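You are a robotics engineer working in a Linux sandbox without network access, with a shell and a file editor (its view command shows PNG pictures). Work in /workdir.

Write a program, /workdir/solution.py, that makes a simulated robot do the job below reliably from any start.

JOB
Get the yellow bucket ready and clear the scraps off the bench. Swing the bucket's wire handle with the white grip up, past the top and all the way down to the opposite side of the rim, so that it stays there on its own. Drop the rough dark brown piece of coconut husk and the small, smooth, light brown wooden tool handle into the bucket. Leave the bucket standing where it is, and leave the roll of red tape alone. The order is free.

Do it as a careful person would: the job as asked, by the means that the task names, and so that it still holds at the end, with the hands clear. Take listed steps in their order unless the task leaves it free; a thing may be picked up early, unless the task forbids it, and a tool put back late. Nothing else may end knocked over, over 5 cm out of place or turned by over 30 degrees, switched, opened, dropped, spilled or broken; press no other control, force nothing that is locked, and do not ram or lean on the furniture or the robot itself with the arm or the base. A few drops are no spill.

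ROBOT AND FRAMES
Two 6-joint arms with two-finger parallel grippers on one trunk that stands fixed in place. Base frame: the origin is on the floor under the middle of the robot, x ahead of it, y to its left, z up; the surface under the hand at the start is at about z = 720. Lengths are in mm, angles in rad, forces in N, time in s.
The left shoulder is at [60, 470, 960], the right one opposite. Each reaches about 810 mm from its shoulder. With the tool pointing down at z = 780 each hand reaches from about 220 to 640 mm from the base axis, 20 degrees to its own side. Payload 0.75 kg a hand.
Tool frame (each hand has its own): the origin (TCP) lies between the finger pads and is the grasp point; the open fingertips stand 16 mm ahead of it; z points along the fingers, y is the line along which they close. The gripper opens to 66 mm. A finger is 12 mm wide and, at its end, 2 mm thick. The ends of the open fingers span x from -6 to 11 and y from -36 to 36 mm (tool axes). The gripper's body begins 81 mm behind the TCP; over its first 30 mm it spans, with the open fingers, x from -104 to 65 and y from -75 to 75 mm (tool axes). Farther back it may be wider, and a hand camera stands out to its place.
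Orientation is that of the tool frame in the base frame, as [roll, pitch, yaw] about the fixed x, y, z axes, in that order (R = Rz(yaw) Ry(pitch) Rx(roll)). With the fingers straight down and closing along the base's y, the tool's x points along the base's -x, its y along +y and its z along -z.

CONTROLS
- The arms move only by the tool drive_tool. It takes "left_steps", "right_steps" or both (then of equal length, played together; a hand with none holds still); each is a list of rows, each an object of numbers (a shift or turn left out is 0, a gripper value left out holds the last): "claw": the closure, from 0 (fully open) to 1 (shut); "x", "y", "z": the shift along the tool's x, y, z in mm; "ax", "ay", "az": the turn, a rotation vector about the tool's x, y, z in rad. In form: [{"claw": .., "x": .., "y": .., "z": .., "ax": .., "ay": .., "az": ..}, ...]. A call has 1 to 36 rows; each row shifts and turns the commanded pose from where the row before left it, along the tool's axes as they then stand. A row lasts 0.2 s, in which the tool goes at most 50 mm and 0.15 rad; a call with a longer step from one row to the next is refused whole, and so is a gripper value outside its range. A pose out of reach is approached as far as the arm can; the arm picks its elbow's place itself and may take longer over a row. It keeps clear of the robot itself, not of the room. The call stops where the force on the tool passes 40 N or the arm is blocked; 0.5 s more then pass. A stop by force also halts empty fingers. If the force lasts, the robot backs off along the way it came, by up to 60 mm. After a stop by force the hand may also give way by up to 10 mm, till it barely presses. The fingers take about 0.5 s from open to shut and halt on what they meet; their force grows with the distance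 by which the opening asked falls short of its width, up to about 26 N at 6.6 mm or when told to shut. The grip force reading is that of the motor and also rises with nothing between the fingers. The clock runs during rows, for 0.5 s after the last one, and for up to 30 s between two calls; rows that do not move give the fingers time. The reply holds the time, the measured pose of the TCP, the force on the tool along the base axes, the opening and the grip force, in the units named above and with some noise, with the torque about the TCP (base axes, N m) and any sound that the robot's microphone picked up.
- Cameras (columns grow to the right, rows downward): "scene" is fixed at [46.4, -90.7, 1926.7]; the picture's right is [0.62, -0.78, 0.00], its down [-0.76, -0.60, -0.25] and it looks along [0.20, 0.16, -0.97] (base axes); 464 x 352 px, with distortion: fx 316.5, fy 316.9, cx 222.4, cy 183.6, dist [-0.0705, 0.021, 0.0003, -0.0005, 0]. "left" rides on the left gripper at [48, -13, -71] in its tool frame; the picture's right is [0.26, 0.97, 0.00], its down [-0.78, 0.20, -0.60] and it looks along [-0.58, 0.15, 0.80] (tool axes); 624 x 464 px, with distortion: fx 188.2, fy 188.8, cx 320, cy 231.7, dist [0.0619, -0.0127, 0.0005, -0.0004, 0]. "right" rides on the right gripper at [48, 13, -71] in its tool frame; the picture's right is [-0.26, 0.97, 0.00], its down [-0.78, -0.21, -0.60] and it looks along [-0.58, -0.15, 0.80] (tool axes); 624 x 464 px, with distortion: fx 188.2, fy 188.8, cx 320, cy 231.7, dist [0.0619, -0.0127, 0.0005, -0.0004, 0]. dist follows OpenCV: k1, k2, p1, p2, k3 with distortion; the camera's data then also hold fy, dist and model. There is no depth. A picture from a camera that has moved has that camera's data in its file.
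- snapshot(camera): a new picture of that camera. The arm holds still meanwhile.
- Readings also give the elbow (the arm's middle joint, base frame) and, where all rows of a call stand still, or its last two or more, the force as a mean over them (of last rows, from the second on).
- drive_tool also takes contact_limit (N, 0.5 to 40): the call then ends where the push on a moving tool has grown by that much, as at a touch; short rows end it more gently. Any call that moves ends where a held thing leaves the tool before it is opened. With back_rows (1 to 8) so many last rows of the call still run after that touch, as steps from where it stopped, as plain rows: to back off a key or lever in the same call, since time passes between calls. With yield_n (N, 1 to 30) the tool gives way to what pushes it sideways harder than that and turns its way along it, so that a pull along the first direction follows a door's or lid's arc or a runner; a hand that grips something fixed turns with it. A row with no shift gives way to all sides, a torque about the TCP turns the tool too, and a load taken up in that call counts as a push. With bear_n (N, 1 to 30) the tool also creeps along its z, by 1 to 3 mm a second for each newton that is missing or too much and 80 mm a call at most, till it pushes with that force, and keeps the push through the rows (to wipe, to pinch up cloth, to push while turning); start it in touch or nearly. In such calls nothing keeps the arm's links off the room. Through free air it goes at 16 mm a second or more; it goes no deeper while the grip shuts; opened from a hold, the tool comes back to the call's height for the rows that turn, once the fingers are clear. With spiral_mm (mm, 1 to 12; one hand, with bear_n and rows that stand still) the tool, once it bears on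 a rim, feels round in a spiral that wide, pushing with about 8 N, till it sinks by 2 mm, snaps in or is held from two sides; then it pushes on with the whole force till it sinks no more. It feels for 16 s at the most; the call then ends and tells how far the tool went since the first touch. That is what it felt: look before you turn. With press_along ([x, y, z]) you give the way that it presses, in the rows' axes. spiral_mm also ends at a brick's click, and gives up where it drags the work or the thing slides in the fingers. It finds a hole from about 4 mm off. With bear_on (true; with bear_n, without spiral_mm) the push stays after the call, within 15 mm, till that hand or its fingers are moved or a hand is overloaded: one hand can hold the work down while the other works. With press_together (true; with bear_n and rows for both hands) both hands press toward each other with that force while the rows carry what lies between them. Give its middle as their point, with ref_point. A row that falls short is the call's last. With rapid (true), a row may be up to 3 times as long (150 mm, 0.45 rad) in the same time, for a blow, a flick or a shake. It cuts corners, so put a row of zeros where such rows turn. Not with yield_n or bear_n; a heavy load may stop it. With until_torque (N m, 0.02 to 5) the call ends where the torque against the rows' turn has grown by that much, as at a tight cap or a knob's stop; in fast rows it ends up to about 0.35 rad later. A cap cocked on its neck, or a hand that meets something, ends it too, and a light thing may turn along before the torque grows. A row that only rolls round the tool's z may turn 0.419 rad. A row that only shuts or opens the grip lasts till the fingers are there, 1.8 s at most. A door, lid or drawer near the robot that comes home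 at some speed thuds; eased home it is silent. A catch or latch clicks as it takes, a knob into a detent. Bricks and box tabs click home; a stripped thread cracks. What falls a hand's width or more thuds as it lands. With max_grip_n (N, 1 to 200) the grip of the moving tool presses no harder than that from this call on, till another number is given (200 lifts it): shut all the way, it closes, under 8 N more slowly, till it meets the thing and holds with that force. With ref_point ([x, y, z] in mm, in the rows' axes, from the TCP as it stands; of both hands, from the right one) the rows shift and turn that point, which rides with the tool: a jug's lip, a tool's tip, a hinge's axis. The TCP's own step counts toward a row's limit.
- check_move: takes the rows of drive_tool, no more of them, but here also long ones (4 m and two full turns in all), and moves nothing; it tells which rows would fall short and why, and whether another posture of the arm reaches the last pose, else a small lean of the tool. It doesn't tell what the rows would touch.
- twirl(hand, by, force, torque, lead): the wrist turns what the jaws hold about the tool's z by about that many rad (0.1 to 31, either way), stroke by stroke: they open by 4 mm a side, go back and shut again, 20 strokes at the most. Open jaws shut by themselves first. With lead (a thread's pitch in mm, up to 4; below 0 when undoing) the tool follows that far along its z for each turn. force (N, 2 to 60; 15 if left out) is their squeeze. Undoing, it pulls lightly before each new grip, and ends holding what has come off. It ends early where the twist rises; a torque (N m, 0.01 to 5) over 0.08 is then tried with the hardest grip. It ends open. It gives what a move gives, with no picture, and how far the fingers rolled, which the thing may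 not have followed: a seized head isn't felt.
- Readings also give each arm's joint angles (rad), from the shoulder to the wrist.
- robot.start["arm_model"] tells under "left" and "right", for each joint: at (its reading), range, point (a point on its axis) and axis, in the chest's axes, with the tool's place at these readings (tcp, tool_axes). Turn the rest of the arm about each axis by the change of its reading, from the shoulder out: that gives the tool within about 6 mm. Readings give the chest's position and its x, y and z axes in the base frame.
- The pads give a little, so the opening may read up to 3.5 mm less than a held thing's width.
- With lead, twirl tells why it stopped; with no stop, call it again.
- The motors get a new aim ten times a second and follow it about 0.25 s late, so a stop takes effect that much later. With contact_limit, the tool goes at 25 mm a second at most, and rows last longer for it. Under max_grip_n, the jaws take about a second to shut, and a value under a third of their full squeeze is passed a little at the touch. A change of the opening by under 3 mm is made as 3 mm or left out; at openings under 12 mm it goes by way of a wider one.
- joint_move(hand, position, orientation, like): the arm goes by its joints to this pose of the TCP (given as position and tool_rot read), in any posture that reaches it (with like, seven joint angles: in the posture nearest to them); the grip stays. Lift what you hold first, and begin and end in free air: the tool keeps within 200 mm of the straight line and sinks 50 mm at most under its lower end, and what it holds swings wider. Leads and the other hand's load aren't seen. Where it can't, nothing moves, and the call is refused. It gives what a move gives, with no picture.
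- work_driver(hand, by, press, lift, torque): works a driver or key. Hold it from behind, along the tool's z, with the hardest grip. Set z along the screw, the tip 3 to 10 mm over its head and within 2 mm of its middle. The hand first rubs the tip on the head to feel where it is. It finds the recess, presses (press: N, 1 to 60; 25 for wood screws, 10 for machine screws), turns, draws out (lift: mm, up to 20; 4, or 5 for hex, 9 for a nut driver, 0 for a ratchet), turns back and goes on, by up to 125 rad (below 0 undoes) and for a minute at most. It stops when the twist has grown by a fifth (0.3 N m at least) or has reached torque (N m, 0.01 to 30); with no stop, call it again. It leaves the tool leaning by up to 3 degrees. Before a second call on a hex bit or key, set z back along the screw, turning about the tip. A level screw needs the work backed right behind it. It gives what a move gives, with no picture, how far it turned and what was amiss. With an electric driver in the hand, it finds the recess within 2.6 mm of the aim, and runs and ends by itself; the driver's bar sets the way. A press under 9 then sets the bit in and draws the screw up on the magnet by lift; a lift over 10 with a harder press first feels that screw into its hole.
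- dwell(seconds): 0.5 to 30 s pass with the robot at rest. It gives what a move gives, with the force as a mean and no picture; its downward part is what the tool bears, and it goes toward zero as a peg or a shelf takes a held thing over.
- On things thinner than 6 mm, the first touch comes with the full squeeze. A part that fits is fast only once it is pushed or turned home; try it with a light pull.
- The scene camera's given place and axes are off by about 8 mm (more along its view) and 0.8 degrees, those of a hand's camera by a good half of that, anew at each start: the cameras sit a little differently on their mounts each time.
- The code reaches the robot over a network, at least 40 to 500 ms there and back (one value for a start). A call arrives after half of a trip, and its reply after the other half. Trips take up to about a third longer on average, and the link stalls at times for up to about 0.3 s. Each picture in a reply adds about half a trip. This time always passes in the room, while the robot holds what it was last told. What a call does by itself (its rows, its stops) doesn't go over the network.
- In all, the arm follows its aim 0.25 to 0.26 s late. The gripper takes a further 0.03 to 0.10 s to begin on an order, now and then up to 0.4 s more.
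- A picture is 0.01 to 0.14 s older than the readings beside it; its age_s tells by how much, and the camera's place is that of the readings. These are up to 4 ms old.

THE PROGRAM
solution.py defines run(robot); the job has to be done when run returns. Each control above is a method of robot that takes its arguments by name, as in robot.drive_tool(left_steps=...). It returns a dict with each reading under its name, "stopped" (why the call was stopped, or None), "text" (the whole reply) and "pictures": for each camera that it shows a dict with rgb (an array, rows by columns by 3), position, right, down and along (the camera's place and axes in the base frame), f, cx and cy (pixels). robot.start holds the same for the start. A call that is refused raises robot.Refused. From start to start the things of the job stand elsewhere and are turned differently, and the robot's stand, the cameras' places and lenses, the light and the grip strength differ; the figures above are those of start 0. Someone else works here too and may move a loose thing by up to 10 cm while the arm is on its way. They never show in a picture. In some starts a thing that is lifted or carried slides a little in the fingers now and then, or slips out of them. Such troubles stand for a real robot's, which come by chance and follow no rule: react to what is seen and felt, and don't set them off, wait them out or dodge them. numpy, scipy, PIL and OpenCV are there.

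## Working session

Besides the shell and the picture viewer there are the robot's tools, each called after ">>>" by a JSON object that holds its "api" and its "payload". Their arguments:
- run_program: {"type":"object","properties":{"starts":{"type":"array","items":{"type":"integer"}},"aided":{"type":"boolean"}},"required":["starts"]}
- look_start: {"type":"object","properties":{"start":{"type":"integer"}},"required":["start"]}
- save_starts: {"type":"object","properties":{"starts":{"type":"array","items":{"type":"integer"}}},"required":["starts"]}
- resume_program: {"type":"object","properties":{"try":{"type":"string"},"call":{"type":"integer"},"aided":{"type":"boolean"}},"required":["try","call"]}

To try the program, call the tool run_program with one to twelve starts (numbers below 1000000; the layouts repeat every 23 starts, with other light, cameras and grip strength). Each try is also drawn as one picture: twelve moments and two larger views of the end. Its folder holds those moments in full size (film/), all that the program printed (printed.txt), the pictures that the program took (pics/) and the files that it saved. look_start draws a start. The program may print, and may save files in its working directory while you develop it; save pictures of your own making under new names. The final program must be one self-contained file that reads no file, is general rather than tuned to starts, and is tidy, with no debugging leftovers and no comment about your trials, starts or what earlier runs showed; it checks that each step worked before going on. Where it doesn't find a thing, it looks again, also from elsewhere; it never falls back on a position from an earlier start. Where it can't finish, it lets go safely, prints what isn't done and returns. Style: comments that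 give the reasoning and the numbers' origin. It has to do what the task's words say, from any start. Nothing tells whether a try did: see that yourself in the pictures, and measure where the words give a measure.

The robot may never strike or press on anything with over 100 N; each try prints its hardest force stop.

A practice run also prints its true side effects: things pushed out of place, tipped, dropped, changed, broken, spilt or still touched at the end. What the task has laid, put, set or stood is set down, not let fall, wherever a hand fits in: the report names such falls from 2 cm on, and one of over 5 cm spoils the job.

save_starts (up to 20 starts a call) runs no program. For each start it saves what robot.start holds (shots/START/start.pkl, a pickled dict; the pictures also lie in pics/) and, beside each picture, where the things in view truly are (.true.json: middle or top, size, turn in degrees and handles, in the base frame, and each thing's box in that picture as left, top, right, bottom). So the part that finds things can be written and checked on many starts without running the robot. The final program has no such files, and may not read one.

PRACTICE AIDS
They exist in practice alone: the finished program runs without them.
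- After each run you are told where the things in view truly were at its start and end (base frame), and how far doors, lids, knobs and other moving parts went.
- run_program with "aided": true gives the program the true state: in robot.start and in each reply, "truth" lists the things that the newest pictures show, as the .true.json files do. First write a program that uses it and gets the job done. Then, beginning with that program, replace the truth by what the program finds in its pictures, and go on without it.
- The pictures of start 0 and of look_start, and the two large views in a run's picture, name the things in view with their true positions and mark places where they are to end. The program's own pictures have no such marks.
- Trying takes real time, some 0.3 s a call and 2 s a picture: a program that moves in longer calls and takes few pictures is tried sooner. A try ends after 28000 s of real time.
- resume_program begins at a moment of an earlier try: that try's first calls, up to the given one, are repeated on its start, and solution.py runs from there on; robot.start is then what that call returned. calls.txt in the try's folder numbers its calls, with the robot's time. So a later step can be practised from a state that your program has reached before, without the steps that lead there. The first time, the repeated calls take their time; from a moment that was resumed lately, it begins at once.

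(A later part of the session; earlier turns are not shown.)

View /workdir/pics/m_scene0.png

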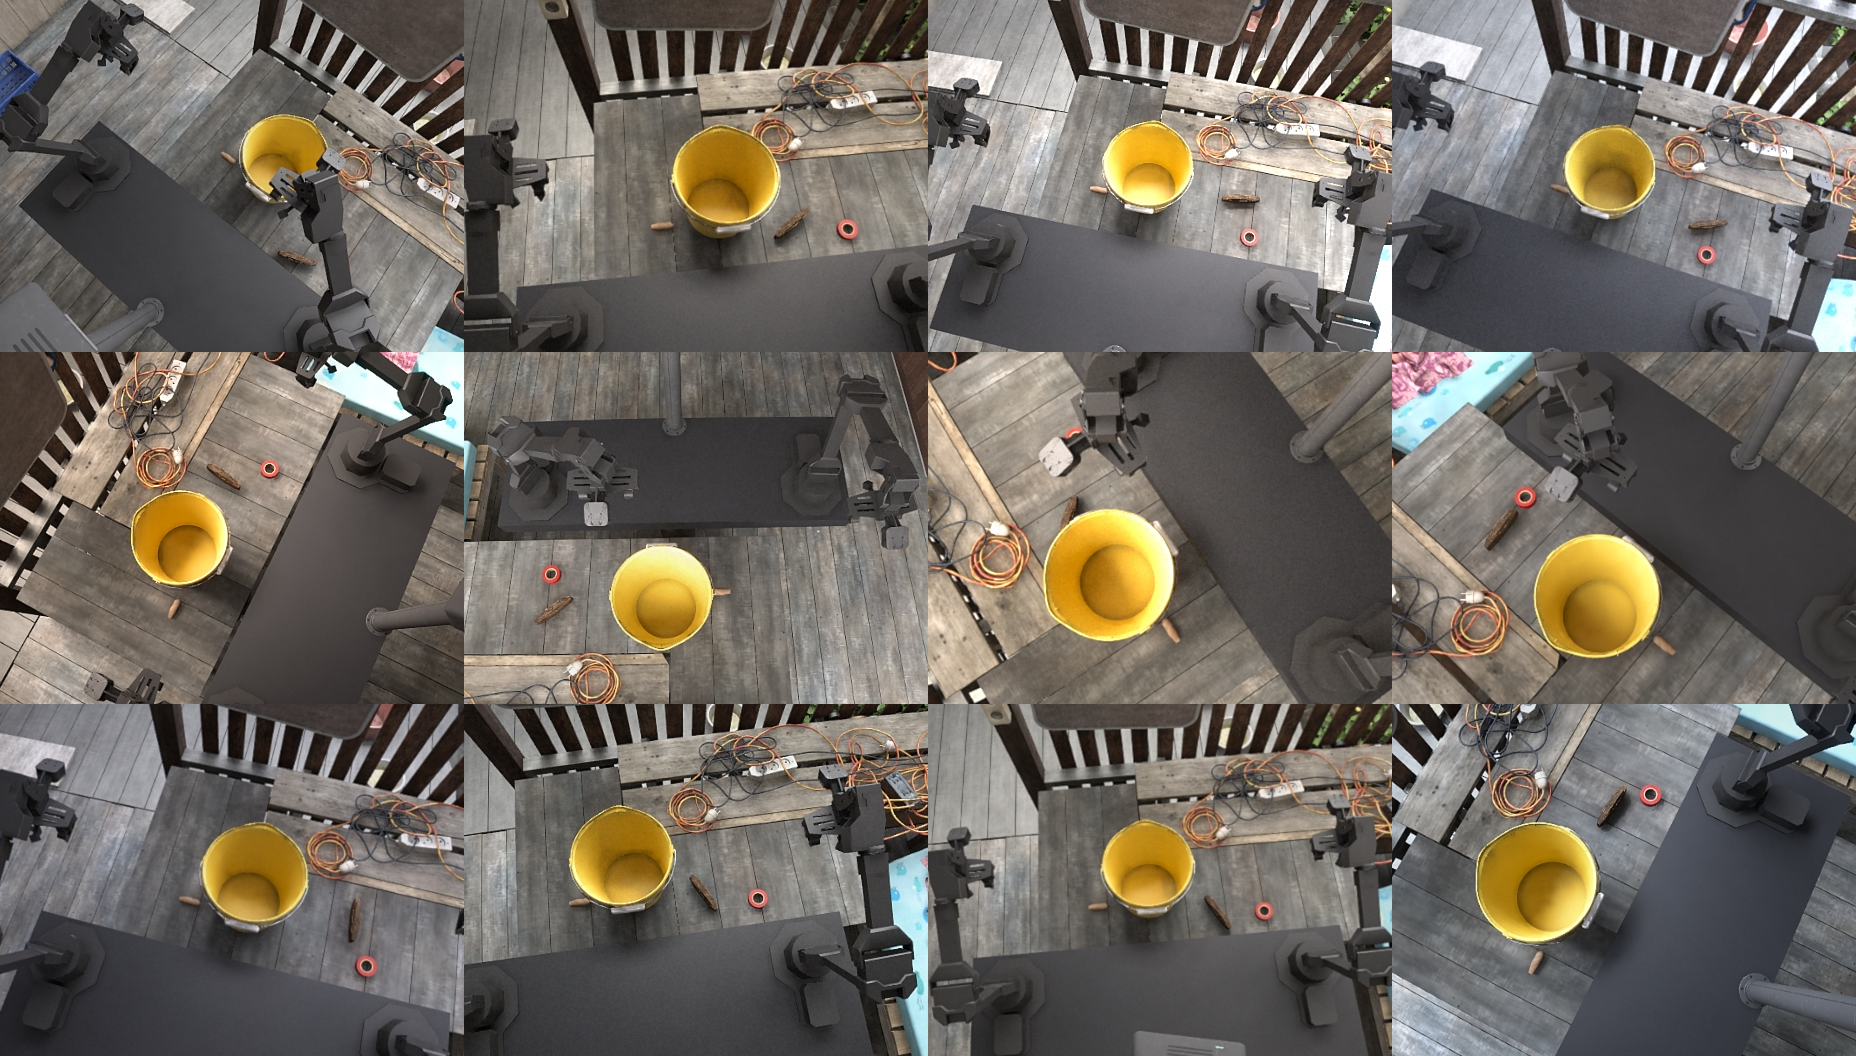

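View /workdir/pics/m_right0.png

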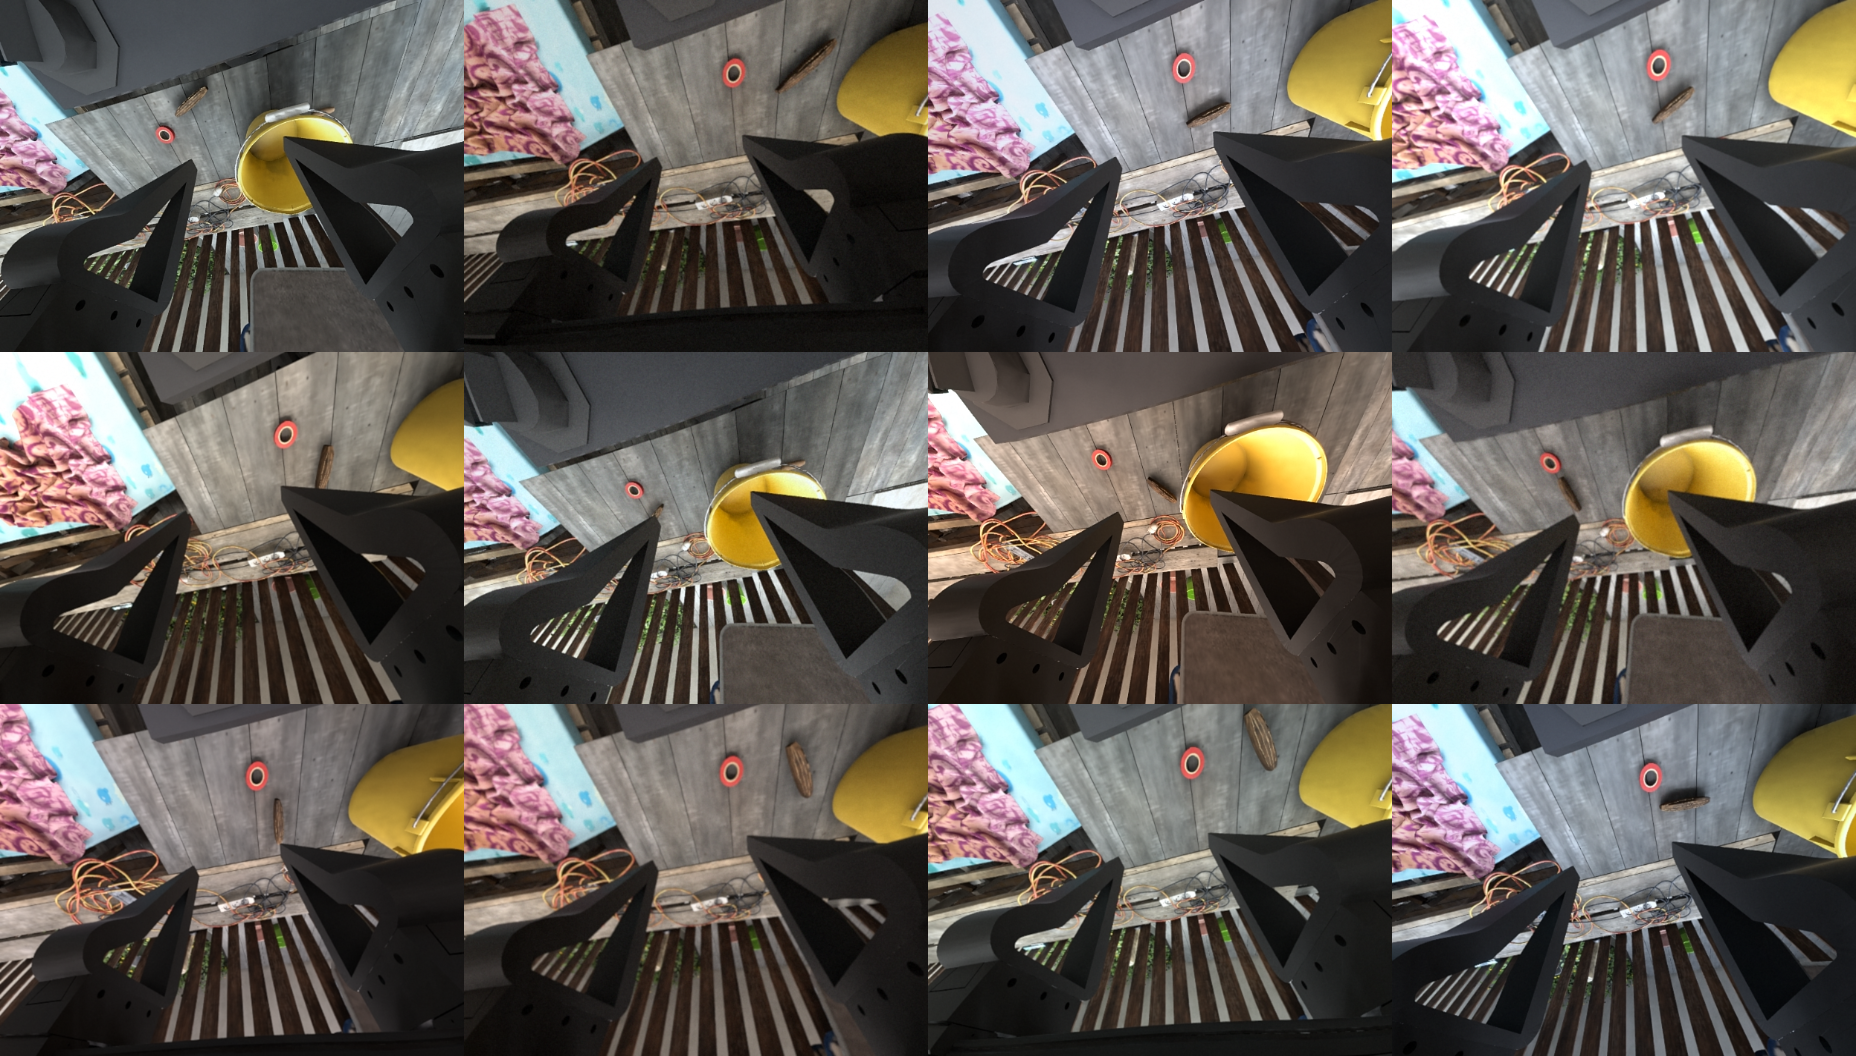

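View /workdir/pics/m_scene1.png

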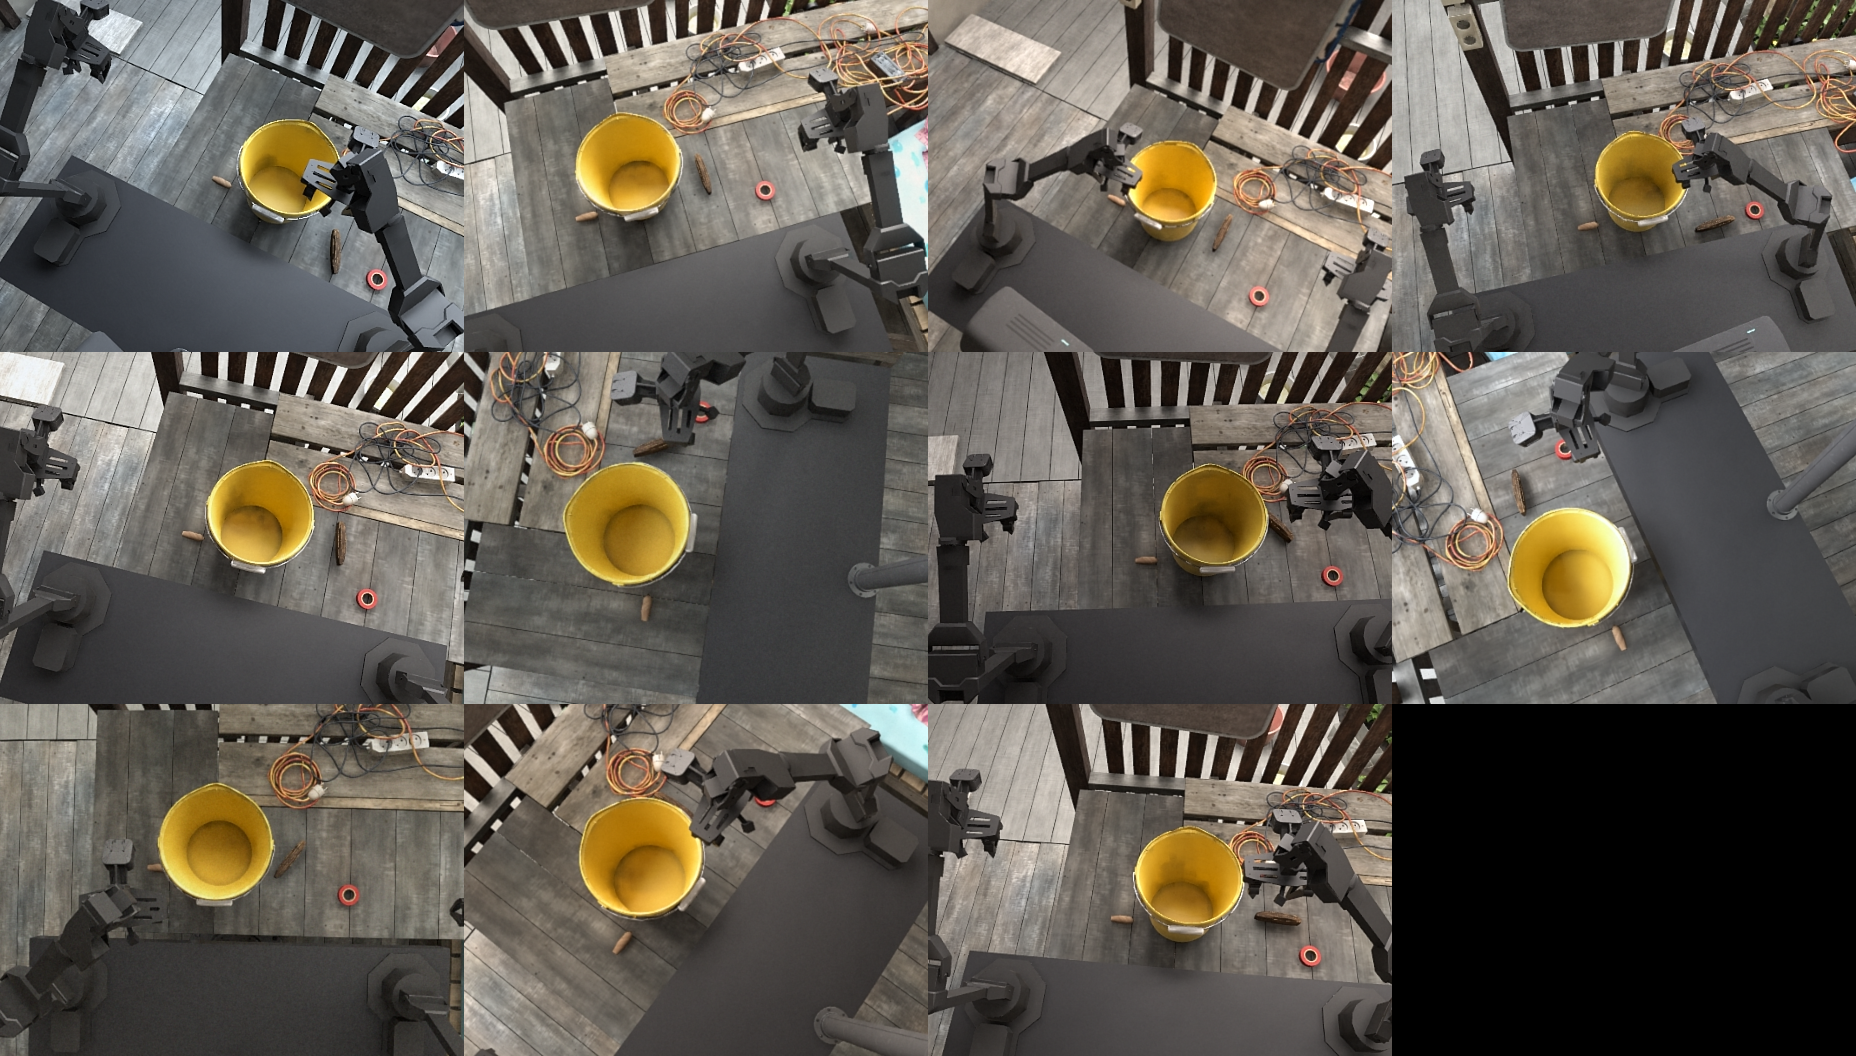

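View /workdir/pics/m_left0.png

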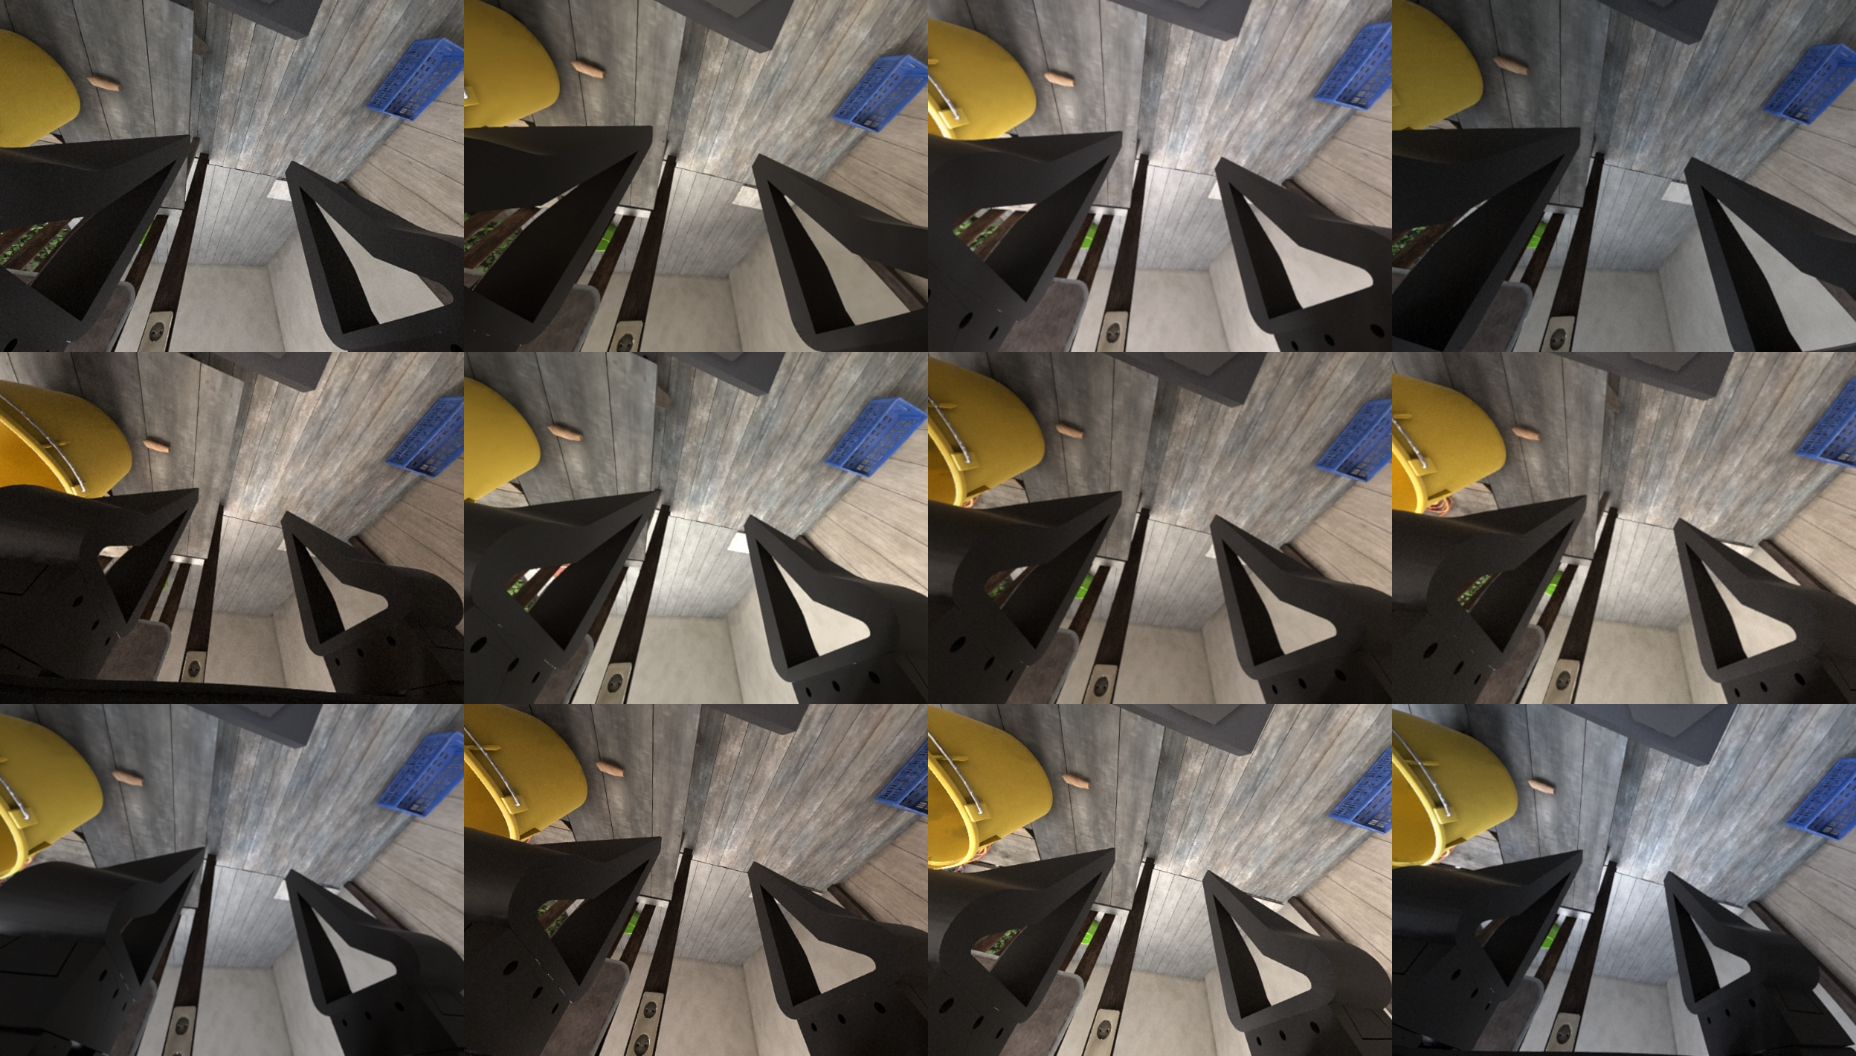

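>>> {"api": "look_start", "payload": {"start": 6}}

```text
t: 0.0
left_position: [300.7, 470.0, 1157.5]
left_tool_rot: [3.14, -0.009, 3.14]
left_ft_force: [0.6, -0.2, 0.8]
left_wrist_torque: [-0.06, -0.02, 0.01]
left_finger_gap: 65.9
left_gripper_force: 0.1
left_joint angles: [0.002, -0.335, 0.0, 1.587, -0.002, 1.901, -0.002]
left_elbow: [16.9, 470.0, 1262.8]
right_position: [258.8, -132.7, 1199.6]
right_tool_rot: [-3.133, -0.003, 3.14]
right_ft_force: [1.3, 1.3, 0.1]
right_wrist_torque: [-0.05, 0.07, 0.03]
right_finger_gap: 65.9
right_gripper_force: 0.0
right_joint angles: [1.038, 0.307, 0.0, 0.654, 0.0, 2.19, 1.038]
right_elbow: [134.9, -342.9, 1227.9]
chest position: [-0.2, -0.1, 959.9]
chest axes: [[1.0, -0.0002, 0.0], [0.0002, 1.0, 0.0], [0.0, 0.0, 1.0]]
pictures: runs/003_start6/pics/000_scene.png, runs/003_start6/pics/000_right.png, runs/003_start6/pics/000_left.png
```

```bash
cd /workdir; cat > util.py <<'E'
import pickle,json,numpy as np,cv2
def load(s):
    d=pickle.load(open(f'/workdir/shots/{s}/start.pkl','rb'))
    th={}
    for c in ['scene','left','right']:
        for t in json.load(open(f'/workdir/shots/{s}/pics/000_{c}.true.json'))['things']:
            th.setdefault(t['name'],dict(t)).setdefault('boxes',{})[c]=t.get('box')
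    return d,th
def crop(im,box,m=12,size=460):
    l,t,r,b=box; c=((l+r)/2,(t+b)/2); h=max(r-l,b-t)/2+m; s=size/2/h
    M=np.array([[s,0,size/2-s*c[0]],[0,s,size/2-s*c[1]]])
    return cv2.warpAffine(im,M,(size,size),flags=cv2.INTER_CUBIC)
def sheet(ims,n,path):
    ims=list(ims)
    while len(ims)%n: ims.append(np.zeros_like(ims[0]))
    m=np.vstack([np.hstack(ims[i:i+n]) for i in range(0,len(ims),n)])
    cv2.imwrite(path,m[...,::-1] if m.ndim==3 else m)
E
python3 -c "
from util import *
from scipy.spatial.transform import Rotation as Ro
ims=[]
for s,c,n in [(6,'scene','bucket'),(6,'right','bucket'),(22,'scene','bucket'),(11,'left','bucket'),(9,'right','piece of coconut husk'),(11,'left','loose wooden handle')]:
    d,th=load(s); ims.append(crop(d['pictures'][c]['rgb'],th[n]['boxes'][c]))
sheet(ims,3,'pics/z.png')
np.set_printoptions(precision=2,suppress=True,linewidth=200)
for s in range(23):
    d,th=load(s)
    o=[]
    for h in ['left','right']:
        p=d['pictures'][h];R=Ro.from_euler('xyz',d[h+'_tool_rot']).as_matrix()
        o+=[R.T@(p['position']-d[h+'_position']),R.T@p['along'],p['f'],p['cx'],p['rgb'].shape[:2]]
    print(s,*o)
"
```

```text
0 [ 48.5  -14.47 -71.09] [-0.58  0.15  0.8 ] 188.2 320.0 (464, 624) [ 48.91  12.68 -70.35] [-0.58 -0.15  0.8 ] 188.2 320.0 (464, 624)
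1 [ 48.24 -14.31 -71.24] [-0.58  0.15  0.8 ] 188.2 320.0 (464, 624) [ 47.87  12.3  -69.08] [-0.58 -0.15  0.8 ] 188.2 320.0 (464, 624)
2 [ 48.76 -14.31 -70.99] [-0.58  0.15  0.8 ] 188.2 320.0 (464, 624) [ 48.86  12.76 -70.34] [-0.58 -0.15  0.8 ] 188.2 320.0 (464, 624)
3 [ 48.63 -14.32 -71.19] [-0.58  0.15  0.8 ] 188.2 320.0 (464, 624) [ 48.97  12.71 -70.45] [-0.58 -0.15  0.8 ] 188.2 320.0 (464, 624)
4 [ 48.79 -14.31 -71.08] [-0.58  0.16  0.8 ] 188.2 320.0 (464, 624) [ 48.95  12.79 -70.44] [-0.58 -0.15  0.8 ] 188.2 320.0 (464, 624)
5 [ 48.31 -14.56 -70.99] [-0.58  0.15  0.8 ] 188.2 320.0 (464, 624) [ 48.76  12.93 -70.4 ] [-0.58 -0.15  0.8 ] 188.2 320.0 (464, 624)
6 [ 48.72 -14.26 -70.99] [-0.58  0.15  0.8 ] 188.2 320.0 (464, 624) [ 49.13  12.82 -70.67] [-0.58 -0.15  0.8 ] 188.2 320.0 (464, 624)
7 [ 48.48 -14.29 -71.14] [-0.58  0.15  0.8 ] 188.2 320.0 (464, 624) [ 49.01  12.24 -70.42] [-0.58 -0.15  0.8 ] 188.2 320.0 (464, 624)
8 [ 48.23 -14.22 -70.89] [-0.58  0.15  0.8 ] 188.2 320.0 (464, 624) [ 49.08  12.71 -70.18] [-0.58 -0.15  0.8 ] 188.2 320.0 (464, 624)
9 [ 48.19 -14.16 -71.16] [-0.58  0.15  0.8 ] 188.2 320.0 (464, 624) [ 48.69  12.94 -70.49] [-0.58 -0.15  0.8 ] 188.2 320.0 (464, 624)
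10 [ 48.71 -14.18 -71.14] [-0.58  0.15  0.8 ] 188.2 320.0 (464, 624) [ 49.01  12.88 -70.07] [-0.58 -0.15  0.8 ] 188.2 320.0 (464, 624)
11 [ 47.67 -14.29 -70.15] [-0.58  0.15  0.8 ] 188.2 320.0 (464, 624) [ 48.93  12.72 -70.3 ] [-0.57 -0.15  0.8 ] 188.2 320.0 (464, 624)
12 [ 48.25 -14.21 -71.03] [-0.58  0.15  0.8 ] 188.2 320.0 (464, 624) [ 48.99  12.64 -70.62] [-0.58 -0.15  0.8 ] 188.2 320.0 (464, 624)
13 [ 48.58 -14.19 -71.14] [-0.58  0.15  0.8 ] 188.2 320.0 (464, 624) [ 48.61  12.37 -70.41] [-0.58 -0.15  0.8 ] 188.2 320.0 (464, 624)
14 [ 48.44 -14.03 -70.97] [-0.58  0.15  0.8 ] 188.2 320.0 (464, 624) [ 48.85  12.69 -70.24] [-0.58 -0.15  0.8 ] 188.2 320.0 (464, 624)
15 [ 48.61 -14.13 -71.37] [-0.58  0.15  0.8 ] 188.2 320.0 (464, 624) [ 48.8   12.67 -70.47] [-0.58 -0.15  0.8 ] 188.2 320.0 (464, 624)
16 [ 48.19 -14.27 -71.16] [-0.58  0.15  0.8 ] 188.2 320.0 (464, 624) [ 48.75  12.71 -70.28] [-0.58 -0.15  0.8 ] 188.2 320.0 (464, 624)
17 [ 48.52 -14.38 -71.27] [-0.58  0.15  0.8 ] 188.2 320.0 (464, 624) [ 48.9   12.48 -70.37] [-0.58 -0.15  0.8 ] 188.2 320.0 (464, 624)
18 [ 48.52 -14.11 -71.28] [-0.58  0.15  0.8 ] 188.2 320.0 (464, 624) [ 49.08  12.93 -70.17] [-0.58 -0.15  0.8 ] 188.2 320.0 (464, 624)
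19 [ 48.22 -14.41 -70.99] [-0.58  0.15  0.8 ] 188.2 320.0 (464, 624) [ 48.84  12.77 -70.68] [-0.58 -0.15  0.8 ] 188.2 320.0 (464, 624)
20 [ 48.49 -14.56 -71.32] [-0.58  0.15  0.8 ] 188.2 320.0 (464, 624) [ 49.05  12.71 -70.18] [-0.58 -0.15  0.8 ] 188.2 320.0 (464, 624)
21 [ 48.45 -14.71 -71.05] [-0.58  0.15  0.8 ] 188.2 320.0 (464, 624) [ 48.77  12.78 -70.6 ] [-0.58 -0.15  0.8 ] 188.2 320.0 (464, 624)
22 [ 48.25 -14.11 -71.13] [-0.58  0.15  0.8 ] 188.2 320.0 (464, 624) [ 48.96  12.7  -70.38] [-0.58 -0.15  0.8 ] 188.2 320.0 (464, 624)
```

View /workdir/pics/z.png

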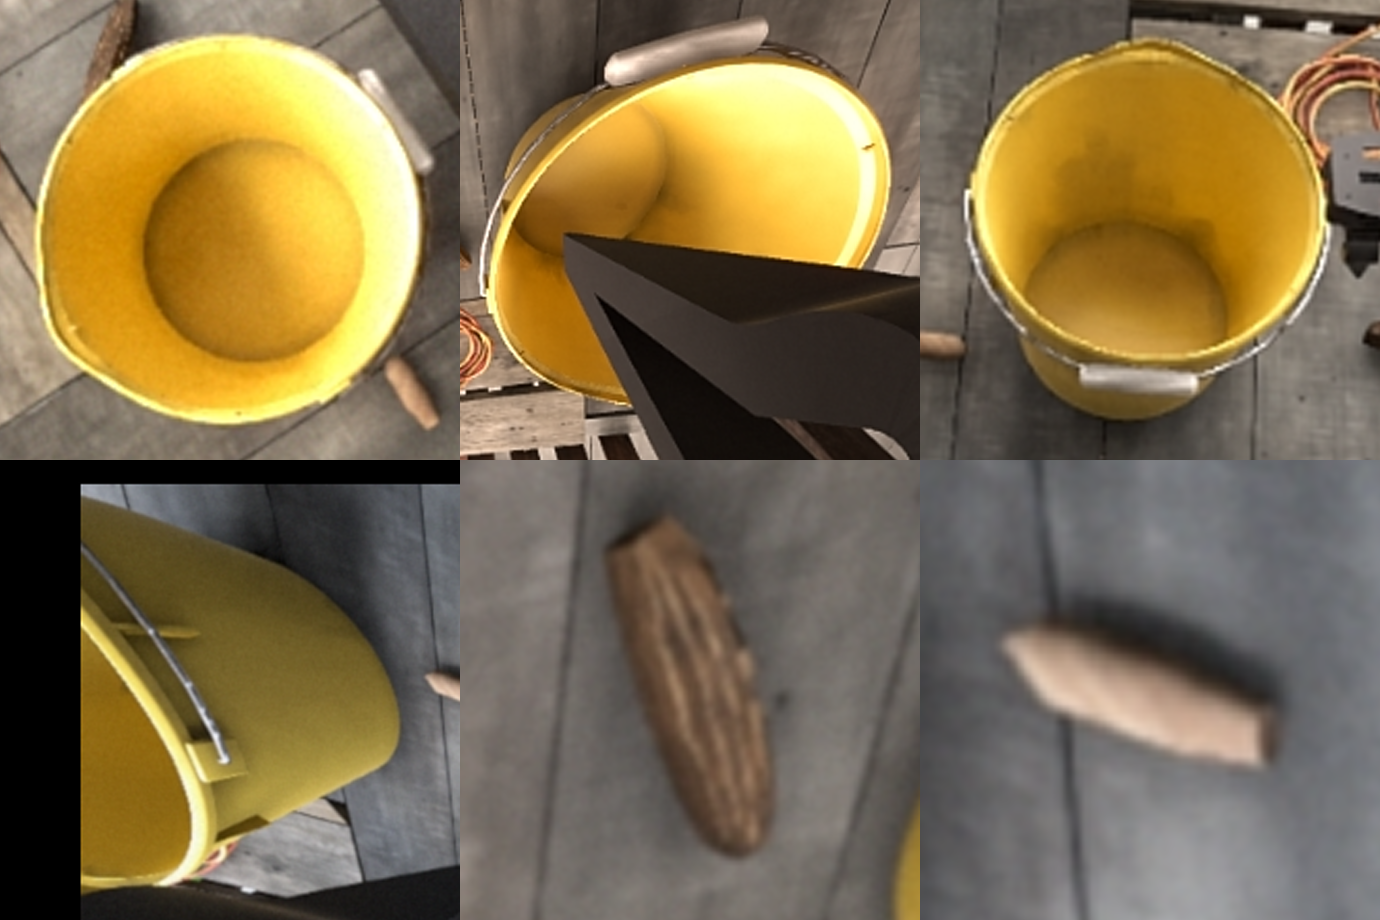

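```bash
cd /workdir; python3 -c "
from util import *
ims=[]
for s,c in [(2,'right'),(5,'left')]:
    d,th=load(s); im=d['pictures'][c]['rgb']; im=(255*(im/255.)**0.5).astype(np.uint8)
    p=d['pictures'][c]
    from scipy.spatial.transform import Rotation as Ro
    R=Ro.from_euler('xyz',d[c+'_tool_rot']).as_matrix()
    P=np.array([[x,y,16] for x in(-6,0,6,11) for y in (-33,33)],float)@R.T+d[c+'_position']
    C=np.array([p['right'],p['down'],p['along']]);K=np.array([[p['f'],0,p['cx']],[0,p['fy'],p['cy']],[0,0,1]])
    uv=cv2.projectPoints((P-p['position'])@C.T,np.zeros(3),np.zeros(3),K,p['dist'])[0][:,0]
    im=cv2.resize(im,None,fx=3,fy=3,interpolation=cv2.INTER_CUBIC)
    for u in uv: cv2.circle(im,tuple(np.int32(u*3+1)),3,(255,0,0),-1)
    ims.append(im[450:1392,300:1700][::1,::1])
ims=[cv2.resize(i,None,fx=.68,fy=.68) for i in ims]
sheet(ims,2,'pics/z.png')
"
```

```text
(no output)
```

View /workdir/pics/z.png

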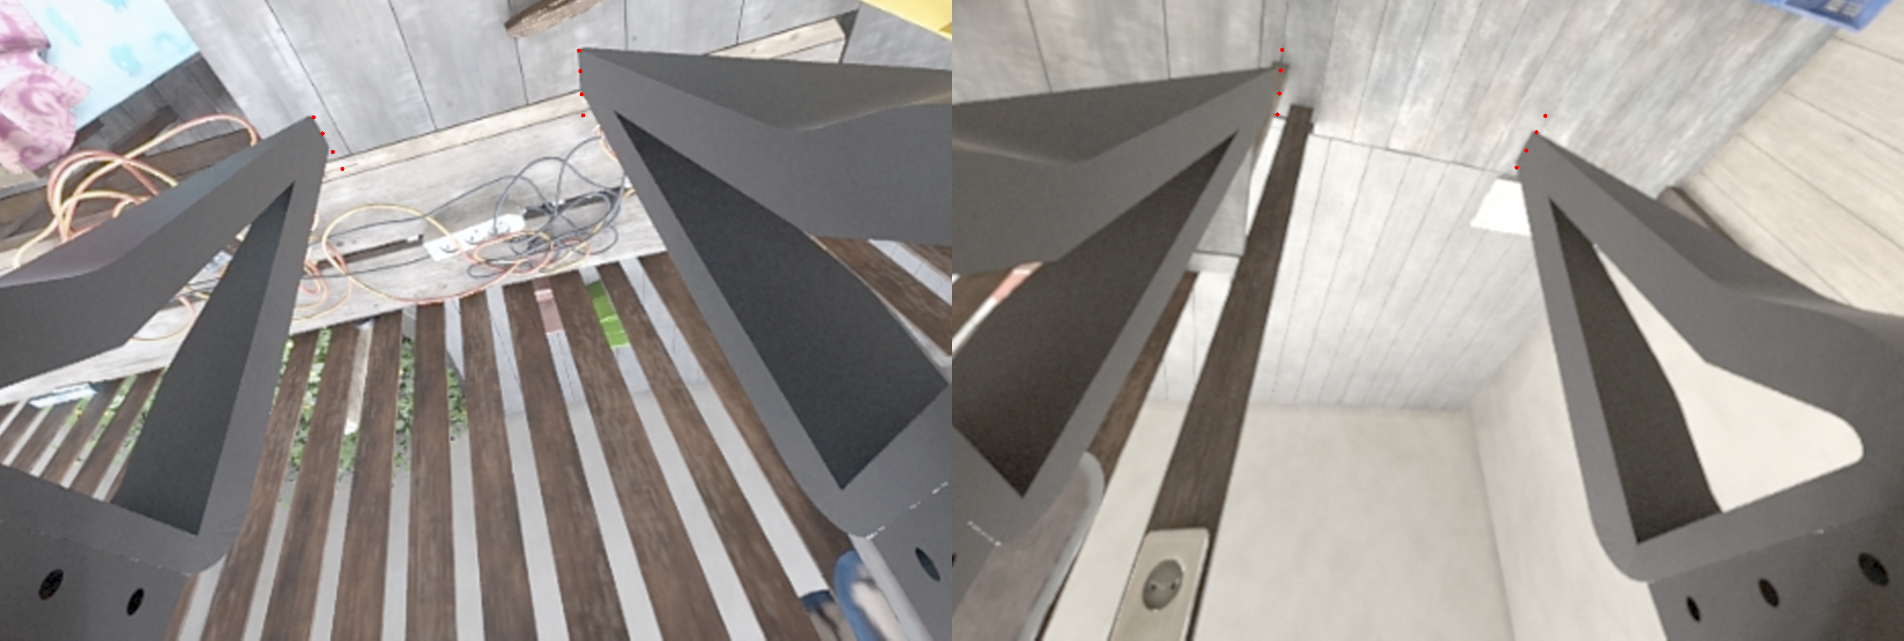

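```bash
cd /workdir; cat > kin.py <<'E'
import numpy as np, cv2, pickle
from scipy.spatial.transform import Rotation as Rot
SIDE={'left':1,'right':-1}
UPPER,FORE,HAND=305.9,300.,200.
CRANK=np.arctan2(60,300)
LO=np.array([-3.05,-1.815,0.035,-3.05,-1.83,-3.05]);HI=np.array([3.05,1.2217,3.107,3.05,2.199,3.05])
def shoulder(h): return np.array([60.,470.*SIDE[h],960.])
def rz(a): c,s=np.cos(a),np.sin(a); return np.array([[c,-s,0],[s,c,0],[0,0,1.]])
def ry(a): c,s=np.cos(a),np.sin(a); return np.array([[c,0,s],[0,1.,0],[-s,0,c]])
def unit(v): v=np.asarray(v,float); return v/np.linalg.norm(v)
def frame(z,y):
    z=unit(z); y=unit(np.asarray(y,float)-z*np.dot(y,z)); return np.column_stack([np.cross(y,z),y,z])
def fk(h,q):
    A=rz(q[0]); e=shoulder(h)+A@ry(q[1]+CRANK)[:,2]*UPPER
    B=A@ry(q[1]+q[2]); w=e+B[:,2]*FORE
    R=B@rz(q[3])@ry(q[4])@rz(q[5]); return w+HAND*R[:,2],R
def ik(h,p,R,flip=False):
    w=p-HAND*R[:,2]-shoulder(h); d=np.linalg.norm(w)
    if d>=UPPER+FORE or d<50: return None
    az=np.arctan2(w[1],w[0]); el=np.arctan2(np.hypot(w[0],w[1]),w[2])
    a=np.arccos((UPPER**2+d*d-FORE**2)/(2*UPPER*d)); b=np.arccos((FORE**2+d*d-UPPER**2)/(2*FORE*d))
    q2=el-a-CRANK; q3=el+b-q2
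    M=(rz(az)@ry(el+b)).T@R; s=-1 if flip else 1
    return np.array([az,q2,q3,np.arctan2(s*M[1,2],s*M[0,2]),s*np.arccos(np.clip(M[2,2],-1,1)),np.arctan2(s*M[2,1],-s*M[2,0])])
def margin(q): return -9 if q is None else min((q-LO).min(),(HI-q).min())
class Arm:
    def __init__(s,robot,h):
        s.robot,s.h=robot,h; s.note(robot.start); s.p,s.R=s.mp.copy(),s.mR.copy()
    def note(s,r):
        s.r=r; s.mp=np.array(r[s.h+'_position']); s.mR=Rot.from_euler('xyz',r[s.h+'_tool_rot']).as_matrix()
    def play(s,poses,claw=None,**kw):
        rows=[]
        for p,R in poses:
            d=s.R.T@(p-s.p); a=Rot.from_matrix(s.R.T@R).as_rotvec()
            row=dict(zip(['x','y','z','ax','ay','az'],map(float,[*d,*a])))
            if claw is not None: row['claw']=claw
            rows.append(row); s.p,s.R=p,R
        for i in range(0,len(rows),36):
            s.note(s.robot.drive_tool(**{s.h+'_steps':rows[i:i+36]},**kw))
        r=s.r
        print(s.h,'t',r['t'],'cmd',s.p.round(1),'err',(s.mp-s.p).round(1),np.degrees(Rot.from_matrix(s.mR@s.R.T).as_rotvec()).round(1),'F',r[s.h+'_ft_force'],'gap',r[s.h+'_finger_gap'],r['stopped'],list(r['pictures']))
        return r
    def line(s,p,R=None,step=35,turn=.12,**kw):
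        p=np.array(p,float); R=s.R if R is None else R
        a=Rot.from_matrix(s.R.T@R).as_rotvec()
        n=int(max(np.linalg.norm(p-s.p)/step,np.linalg.norm(a)/turn))+1
        return s.play([(s.p+(p-s.p)*k/n,s.R@Rot.from_rotvec(a*k/n).as_matrix()) for k in range(1,n+1)],**kw)
E
python3 -c "
from kin import *
from util import *
np.set_printoptions(precision=2,suppress=True,linewidth=200)
d,_=load(0)
for h in SIDE: print(ik(h,np.array(d[h+'_position']),Rot.from_euler('xyz',d[h+'_tool_rot']).as_matrix()),d[h+'_joint angles'])
for bx,by in [(392,-38),(392,13),(442,-38),(442,13)]:
  for t in (20,35,50):
   for az in (0,30):
    t_,a=np.radians([t,az]); z=np.array([np.cos(t_)*np.cos(a),np.sin(a),-np.sin(t_)*np.cos(a)])
    for sg in(1,-1):
        R=frame(z,sg*np.array([np.sin(t_),0,np.cos(t_)])); q=ik('right',np.array([bx-145,by,957.]),R); print(bx,by,t,az,sg,q,round(margin(q),2),R[:,0])
" | head -30
cat > solution.py <<'E'
import sys; sys.path.insert(0,'/workdir')
E
cat kin.py > solution.py; cat >> solution.py <<'E'
def run(robot):
    np.set_printoptions(precision=2,suppress=True,linewidth=200)
    T={t['name']:t for t in robot.start['truth']} if isinstance(robot.start['truth'],list) else robot.start['truth']
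    print(robot.start['truth'])
    if 'things' in T: T={t['name']:t for t in T['things']}
    B=np.array(T['bucket handle']['pivot']); G=np.array(T['bucket handle']['handles'][0])
    a=Arm(robot,'right'); log=[]
    def snap(c='right'):
        r=robot.snapshot(camera=c); log.append(r); pickle.dump(log,open('log.pkl','wb')); return r
    D=frame([0,0,-1],[0,1,0])
    r=a.line(a.p); print(r['text'])
    a.line(a.p); r=snap(); print(r['text'],list(r))
    a.line([380,-350,1050],D); a.line(a.p); a.line(a.p); snap()
    a.line([380,-350,900],D); snap()
    a.line([380,-350,830],D); snap()
    a.line([380,-350,900],rz(1.2)@D); snap()
    a.line([380,-350,900],rz(-0.8)@D); snap()
    a.line([330,-350,1120],D); snap()
    t=np.radians(35); az=np.radians(20)
    z=np.array([np.cos(t)*np.cos(az),np.sin(az),-np.sin(t)*np.cos(az)]); n=np.array([np.sin(t),0,np.cos(t)])
    R=frame(z,-n)
    a.line(G-z*70+[0,0,120],R); snap()
    a.line(G-z*80+n*10,R); snap(); snap('scene')
    a.line(G-z*55+n*10,R,step=10); snap()
    a.line(a.p,claw=.5); snap()
    a.line(a.p,claw=1); snap()
    a.line(G-z*70+[0,0,120],R,claw=0); snap()
    a.line(B+[0,-60,130],frame([0.3,.7,-1],[-1,0.4,0])); snap()
E
```

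```text
[-0.   -0.34  1.59  0.    1.9  -0.  ] [0.003, -0.337, 0.0, 1.587, -0.002, 1.899, 0.002]
[ 1.04  0.3   0.66 -0.    2.19  1.04] [1.038, 0.298, 0.0, 0.665, 0.0, 2.19, 1.038]
392 -38 20 0 1 [ 1.57  0.47  1.73 -1.28  1.37 -2.55] 0.5 [-0.  1.  0.]
392 -38 20 0 -1 [ 1.57  0.47  1.73 -1.28  1.37  0.6 ] 0.75 [ 0. -1. -0.]
392 -38 20 30 1 [ 1.5   0.24  2.16 -1.84  0.93 -2.14] 0.91 [-0.47  0.87  0.17]
392 -38 20 30 -1 [ 1.5   0.24  2.16 -1.84  0.93  1.  ] 0.95 [ 0.47 -0.87 -0.17]
392 -38 35 0 1 [ 1.52  0.39  1.68 -1.04  1.25 -2.75] 0.3 [-0.  1.  0.]
392 -38 35 0 -1 [ 1.52  0.39  1.68 -1.04  1.25  0.39] 0.83 [ 0. -1.  0.]
392 -38 35 30 1 [ 1.44  0.15  2.11 -1.56  0.69 -2.33] 0.72 [-0.41  0.87  0.29]
392 -38 35 30 -1 [ 1.44  0.15  2.11 -1.56  0.69  0.82] 0.99 [ 0.41 -0.87 -0.29]
392 -38 50 0 1 [ 1.44  0.34  1.61 -0.75  1.2  -2.99] 0.06 [-0.  1.  0.]
392 -38 50 0 -1 [ 1.44  0.34  1.61 -0.75  1.2   0.16] 0.88 [ 0. -1. -0.]
392 -38 50 30 1 [ 1.35  0.1   2.05 -1.09  0.51 -2.7 ] 0.35 [-0.32  0.87  0.38]
392 -38 50 30 -1 [ 1.35  0.1   2.05 -1.09  0.51  0.44] 1.06 [ 0.32 -0.87 -0.38]
392 13 20 0 1 [ 1.57  0.61  1.47 -1.26  1.41 -2.66] 0.39 [-0.  1.  0.]
392 13 20 0 -1 [ 1.57  0.61  1.47 -1.26  1.41  0.48] 0.61 [ 0. -1. -0.]
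392 13 20 30 1 [ 1.51  0.36  1.95 -1.77  0.92 -2.25] 0.8 [-0.47  0.87  0.17]
392 13 20 30 -1 [ 1.51  0.36  1.95 -1.77  0.92  0.89] 0.86 [ 0.47 -0.87 -0.17]
392 13 35 0 1 [ 1.52  0.54  1.42 -1.01  1.31 -2.84] 0.21 [-0.  1.  0.]
392 13 35 0 -1 [ 1.52  0.54  1.42 -1.01  1.31  0.3 ] 0.68 [ 0. -1.  0.]
392 13 35 30 1 [ 1.45  0.28  1.91 -1.47  0.71 -2.43] 0.62 [-0.41  0.87  0.29]
392 13 35 30 -1 [ 1.45  0.28  1.91 -1.47  0.71  0.71] 0.94 [ 0.41 -0.87 -0.29]
392 13 50 0 1 [ 1.45  0.51  1.34 -0.73  1.28 -3.05] 0.0 [-0.  1.  0.]
392 13 50 0 -1 [ 1.45  0.51  1.34 -0.73  1.28  0.09] 0.71 [ 0. -1. -0.]
392 13 50 30 1 [ 1.38  0.24  1.85 -1.01  0.56 -2.78] 0.27 [-0.32  0.87  0.38]
392 13 50 30 -1 [ 1.38  0.24  1.85 -1.01  0.56  0.36] 0.98 [ 0.32 -0.87 -0.38]
442 -38 20 0 1 [ 1.46  0.47  1.72 -1.34  1.28 -2.58] 0.47 [-0.  1.  0.]
442 -38 20 0 -1 [ 1.46  0.47  1.72 -1.34  1.28  0.57] 0.75 [ 0. -1. -0.]
442 -38 20 30 1 [ 1.35  0.26  2.13 -1.96  0.83 -2.12] 0.93 [-0.47  0.87  0.17]
442 -38 20 30 -1 [ 1.35  0.26  2.13 -1.96  0.83  1.03] 0.96 [ 0.47 -0.87 -0.17]
```

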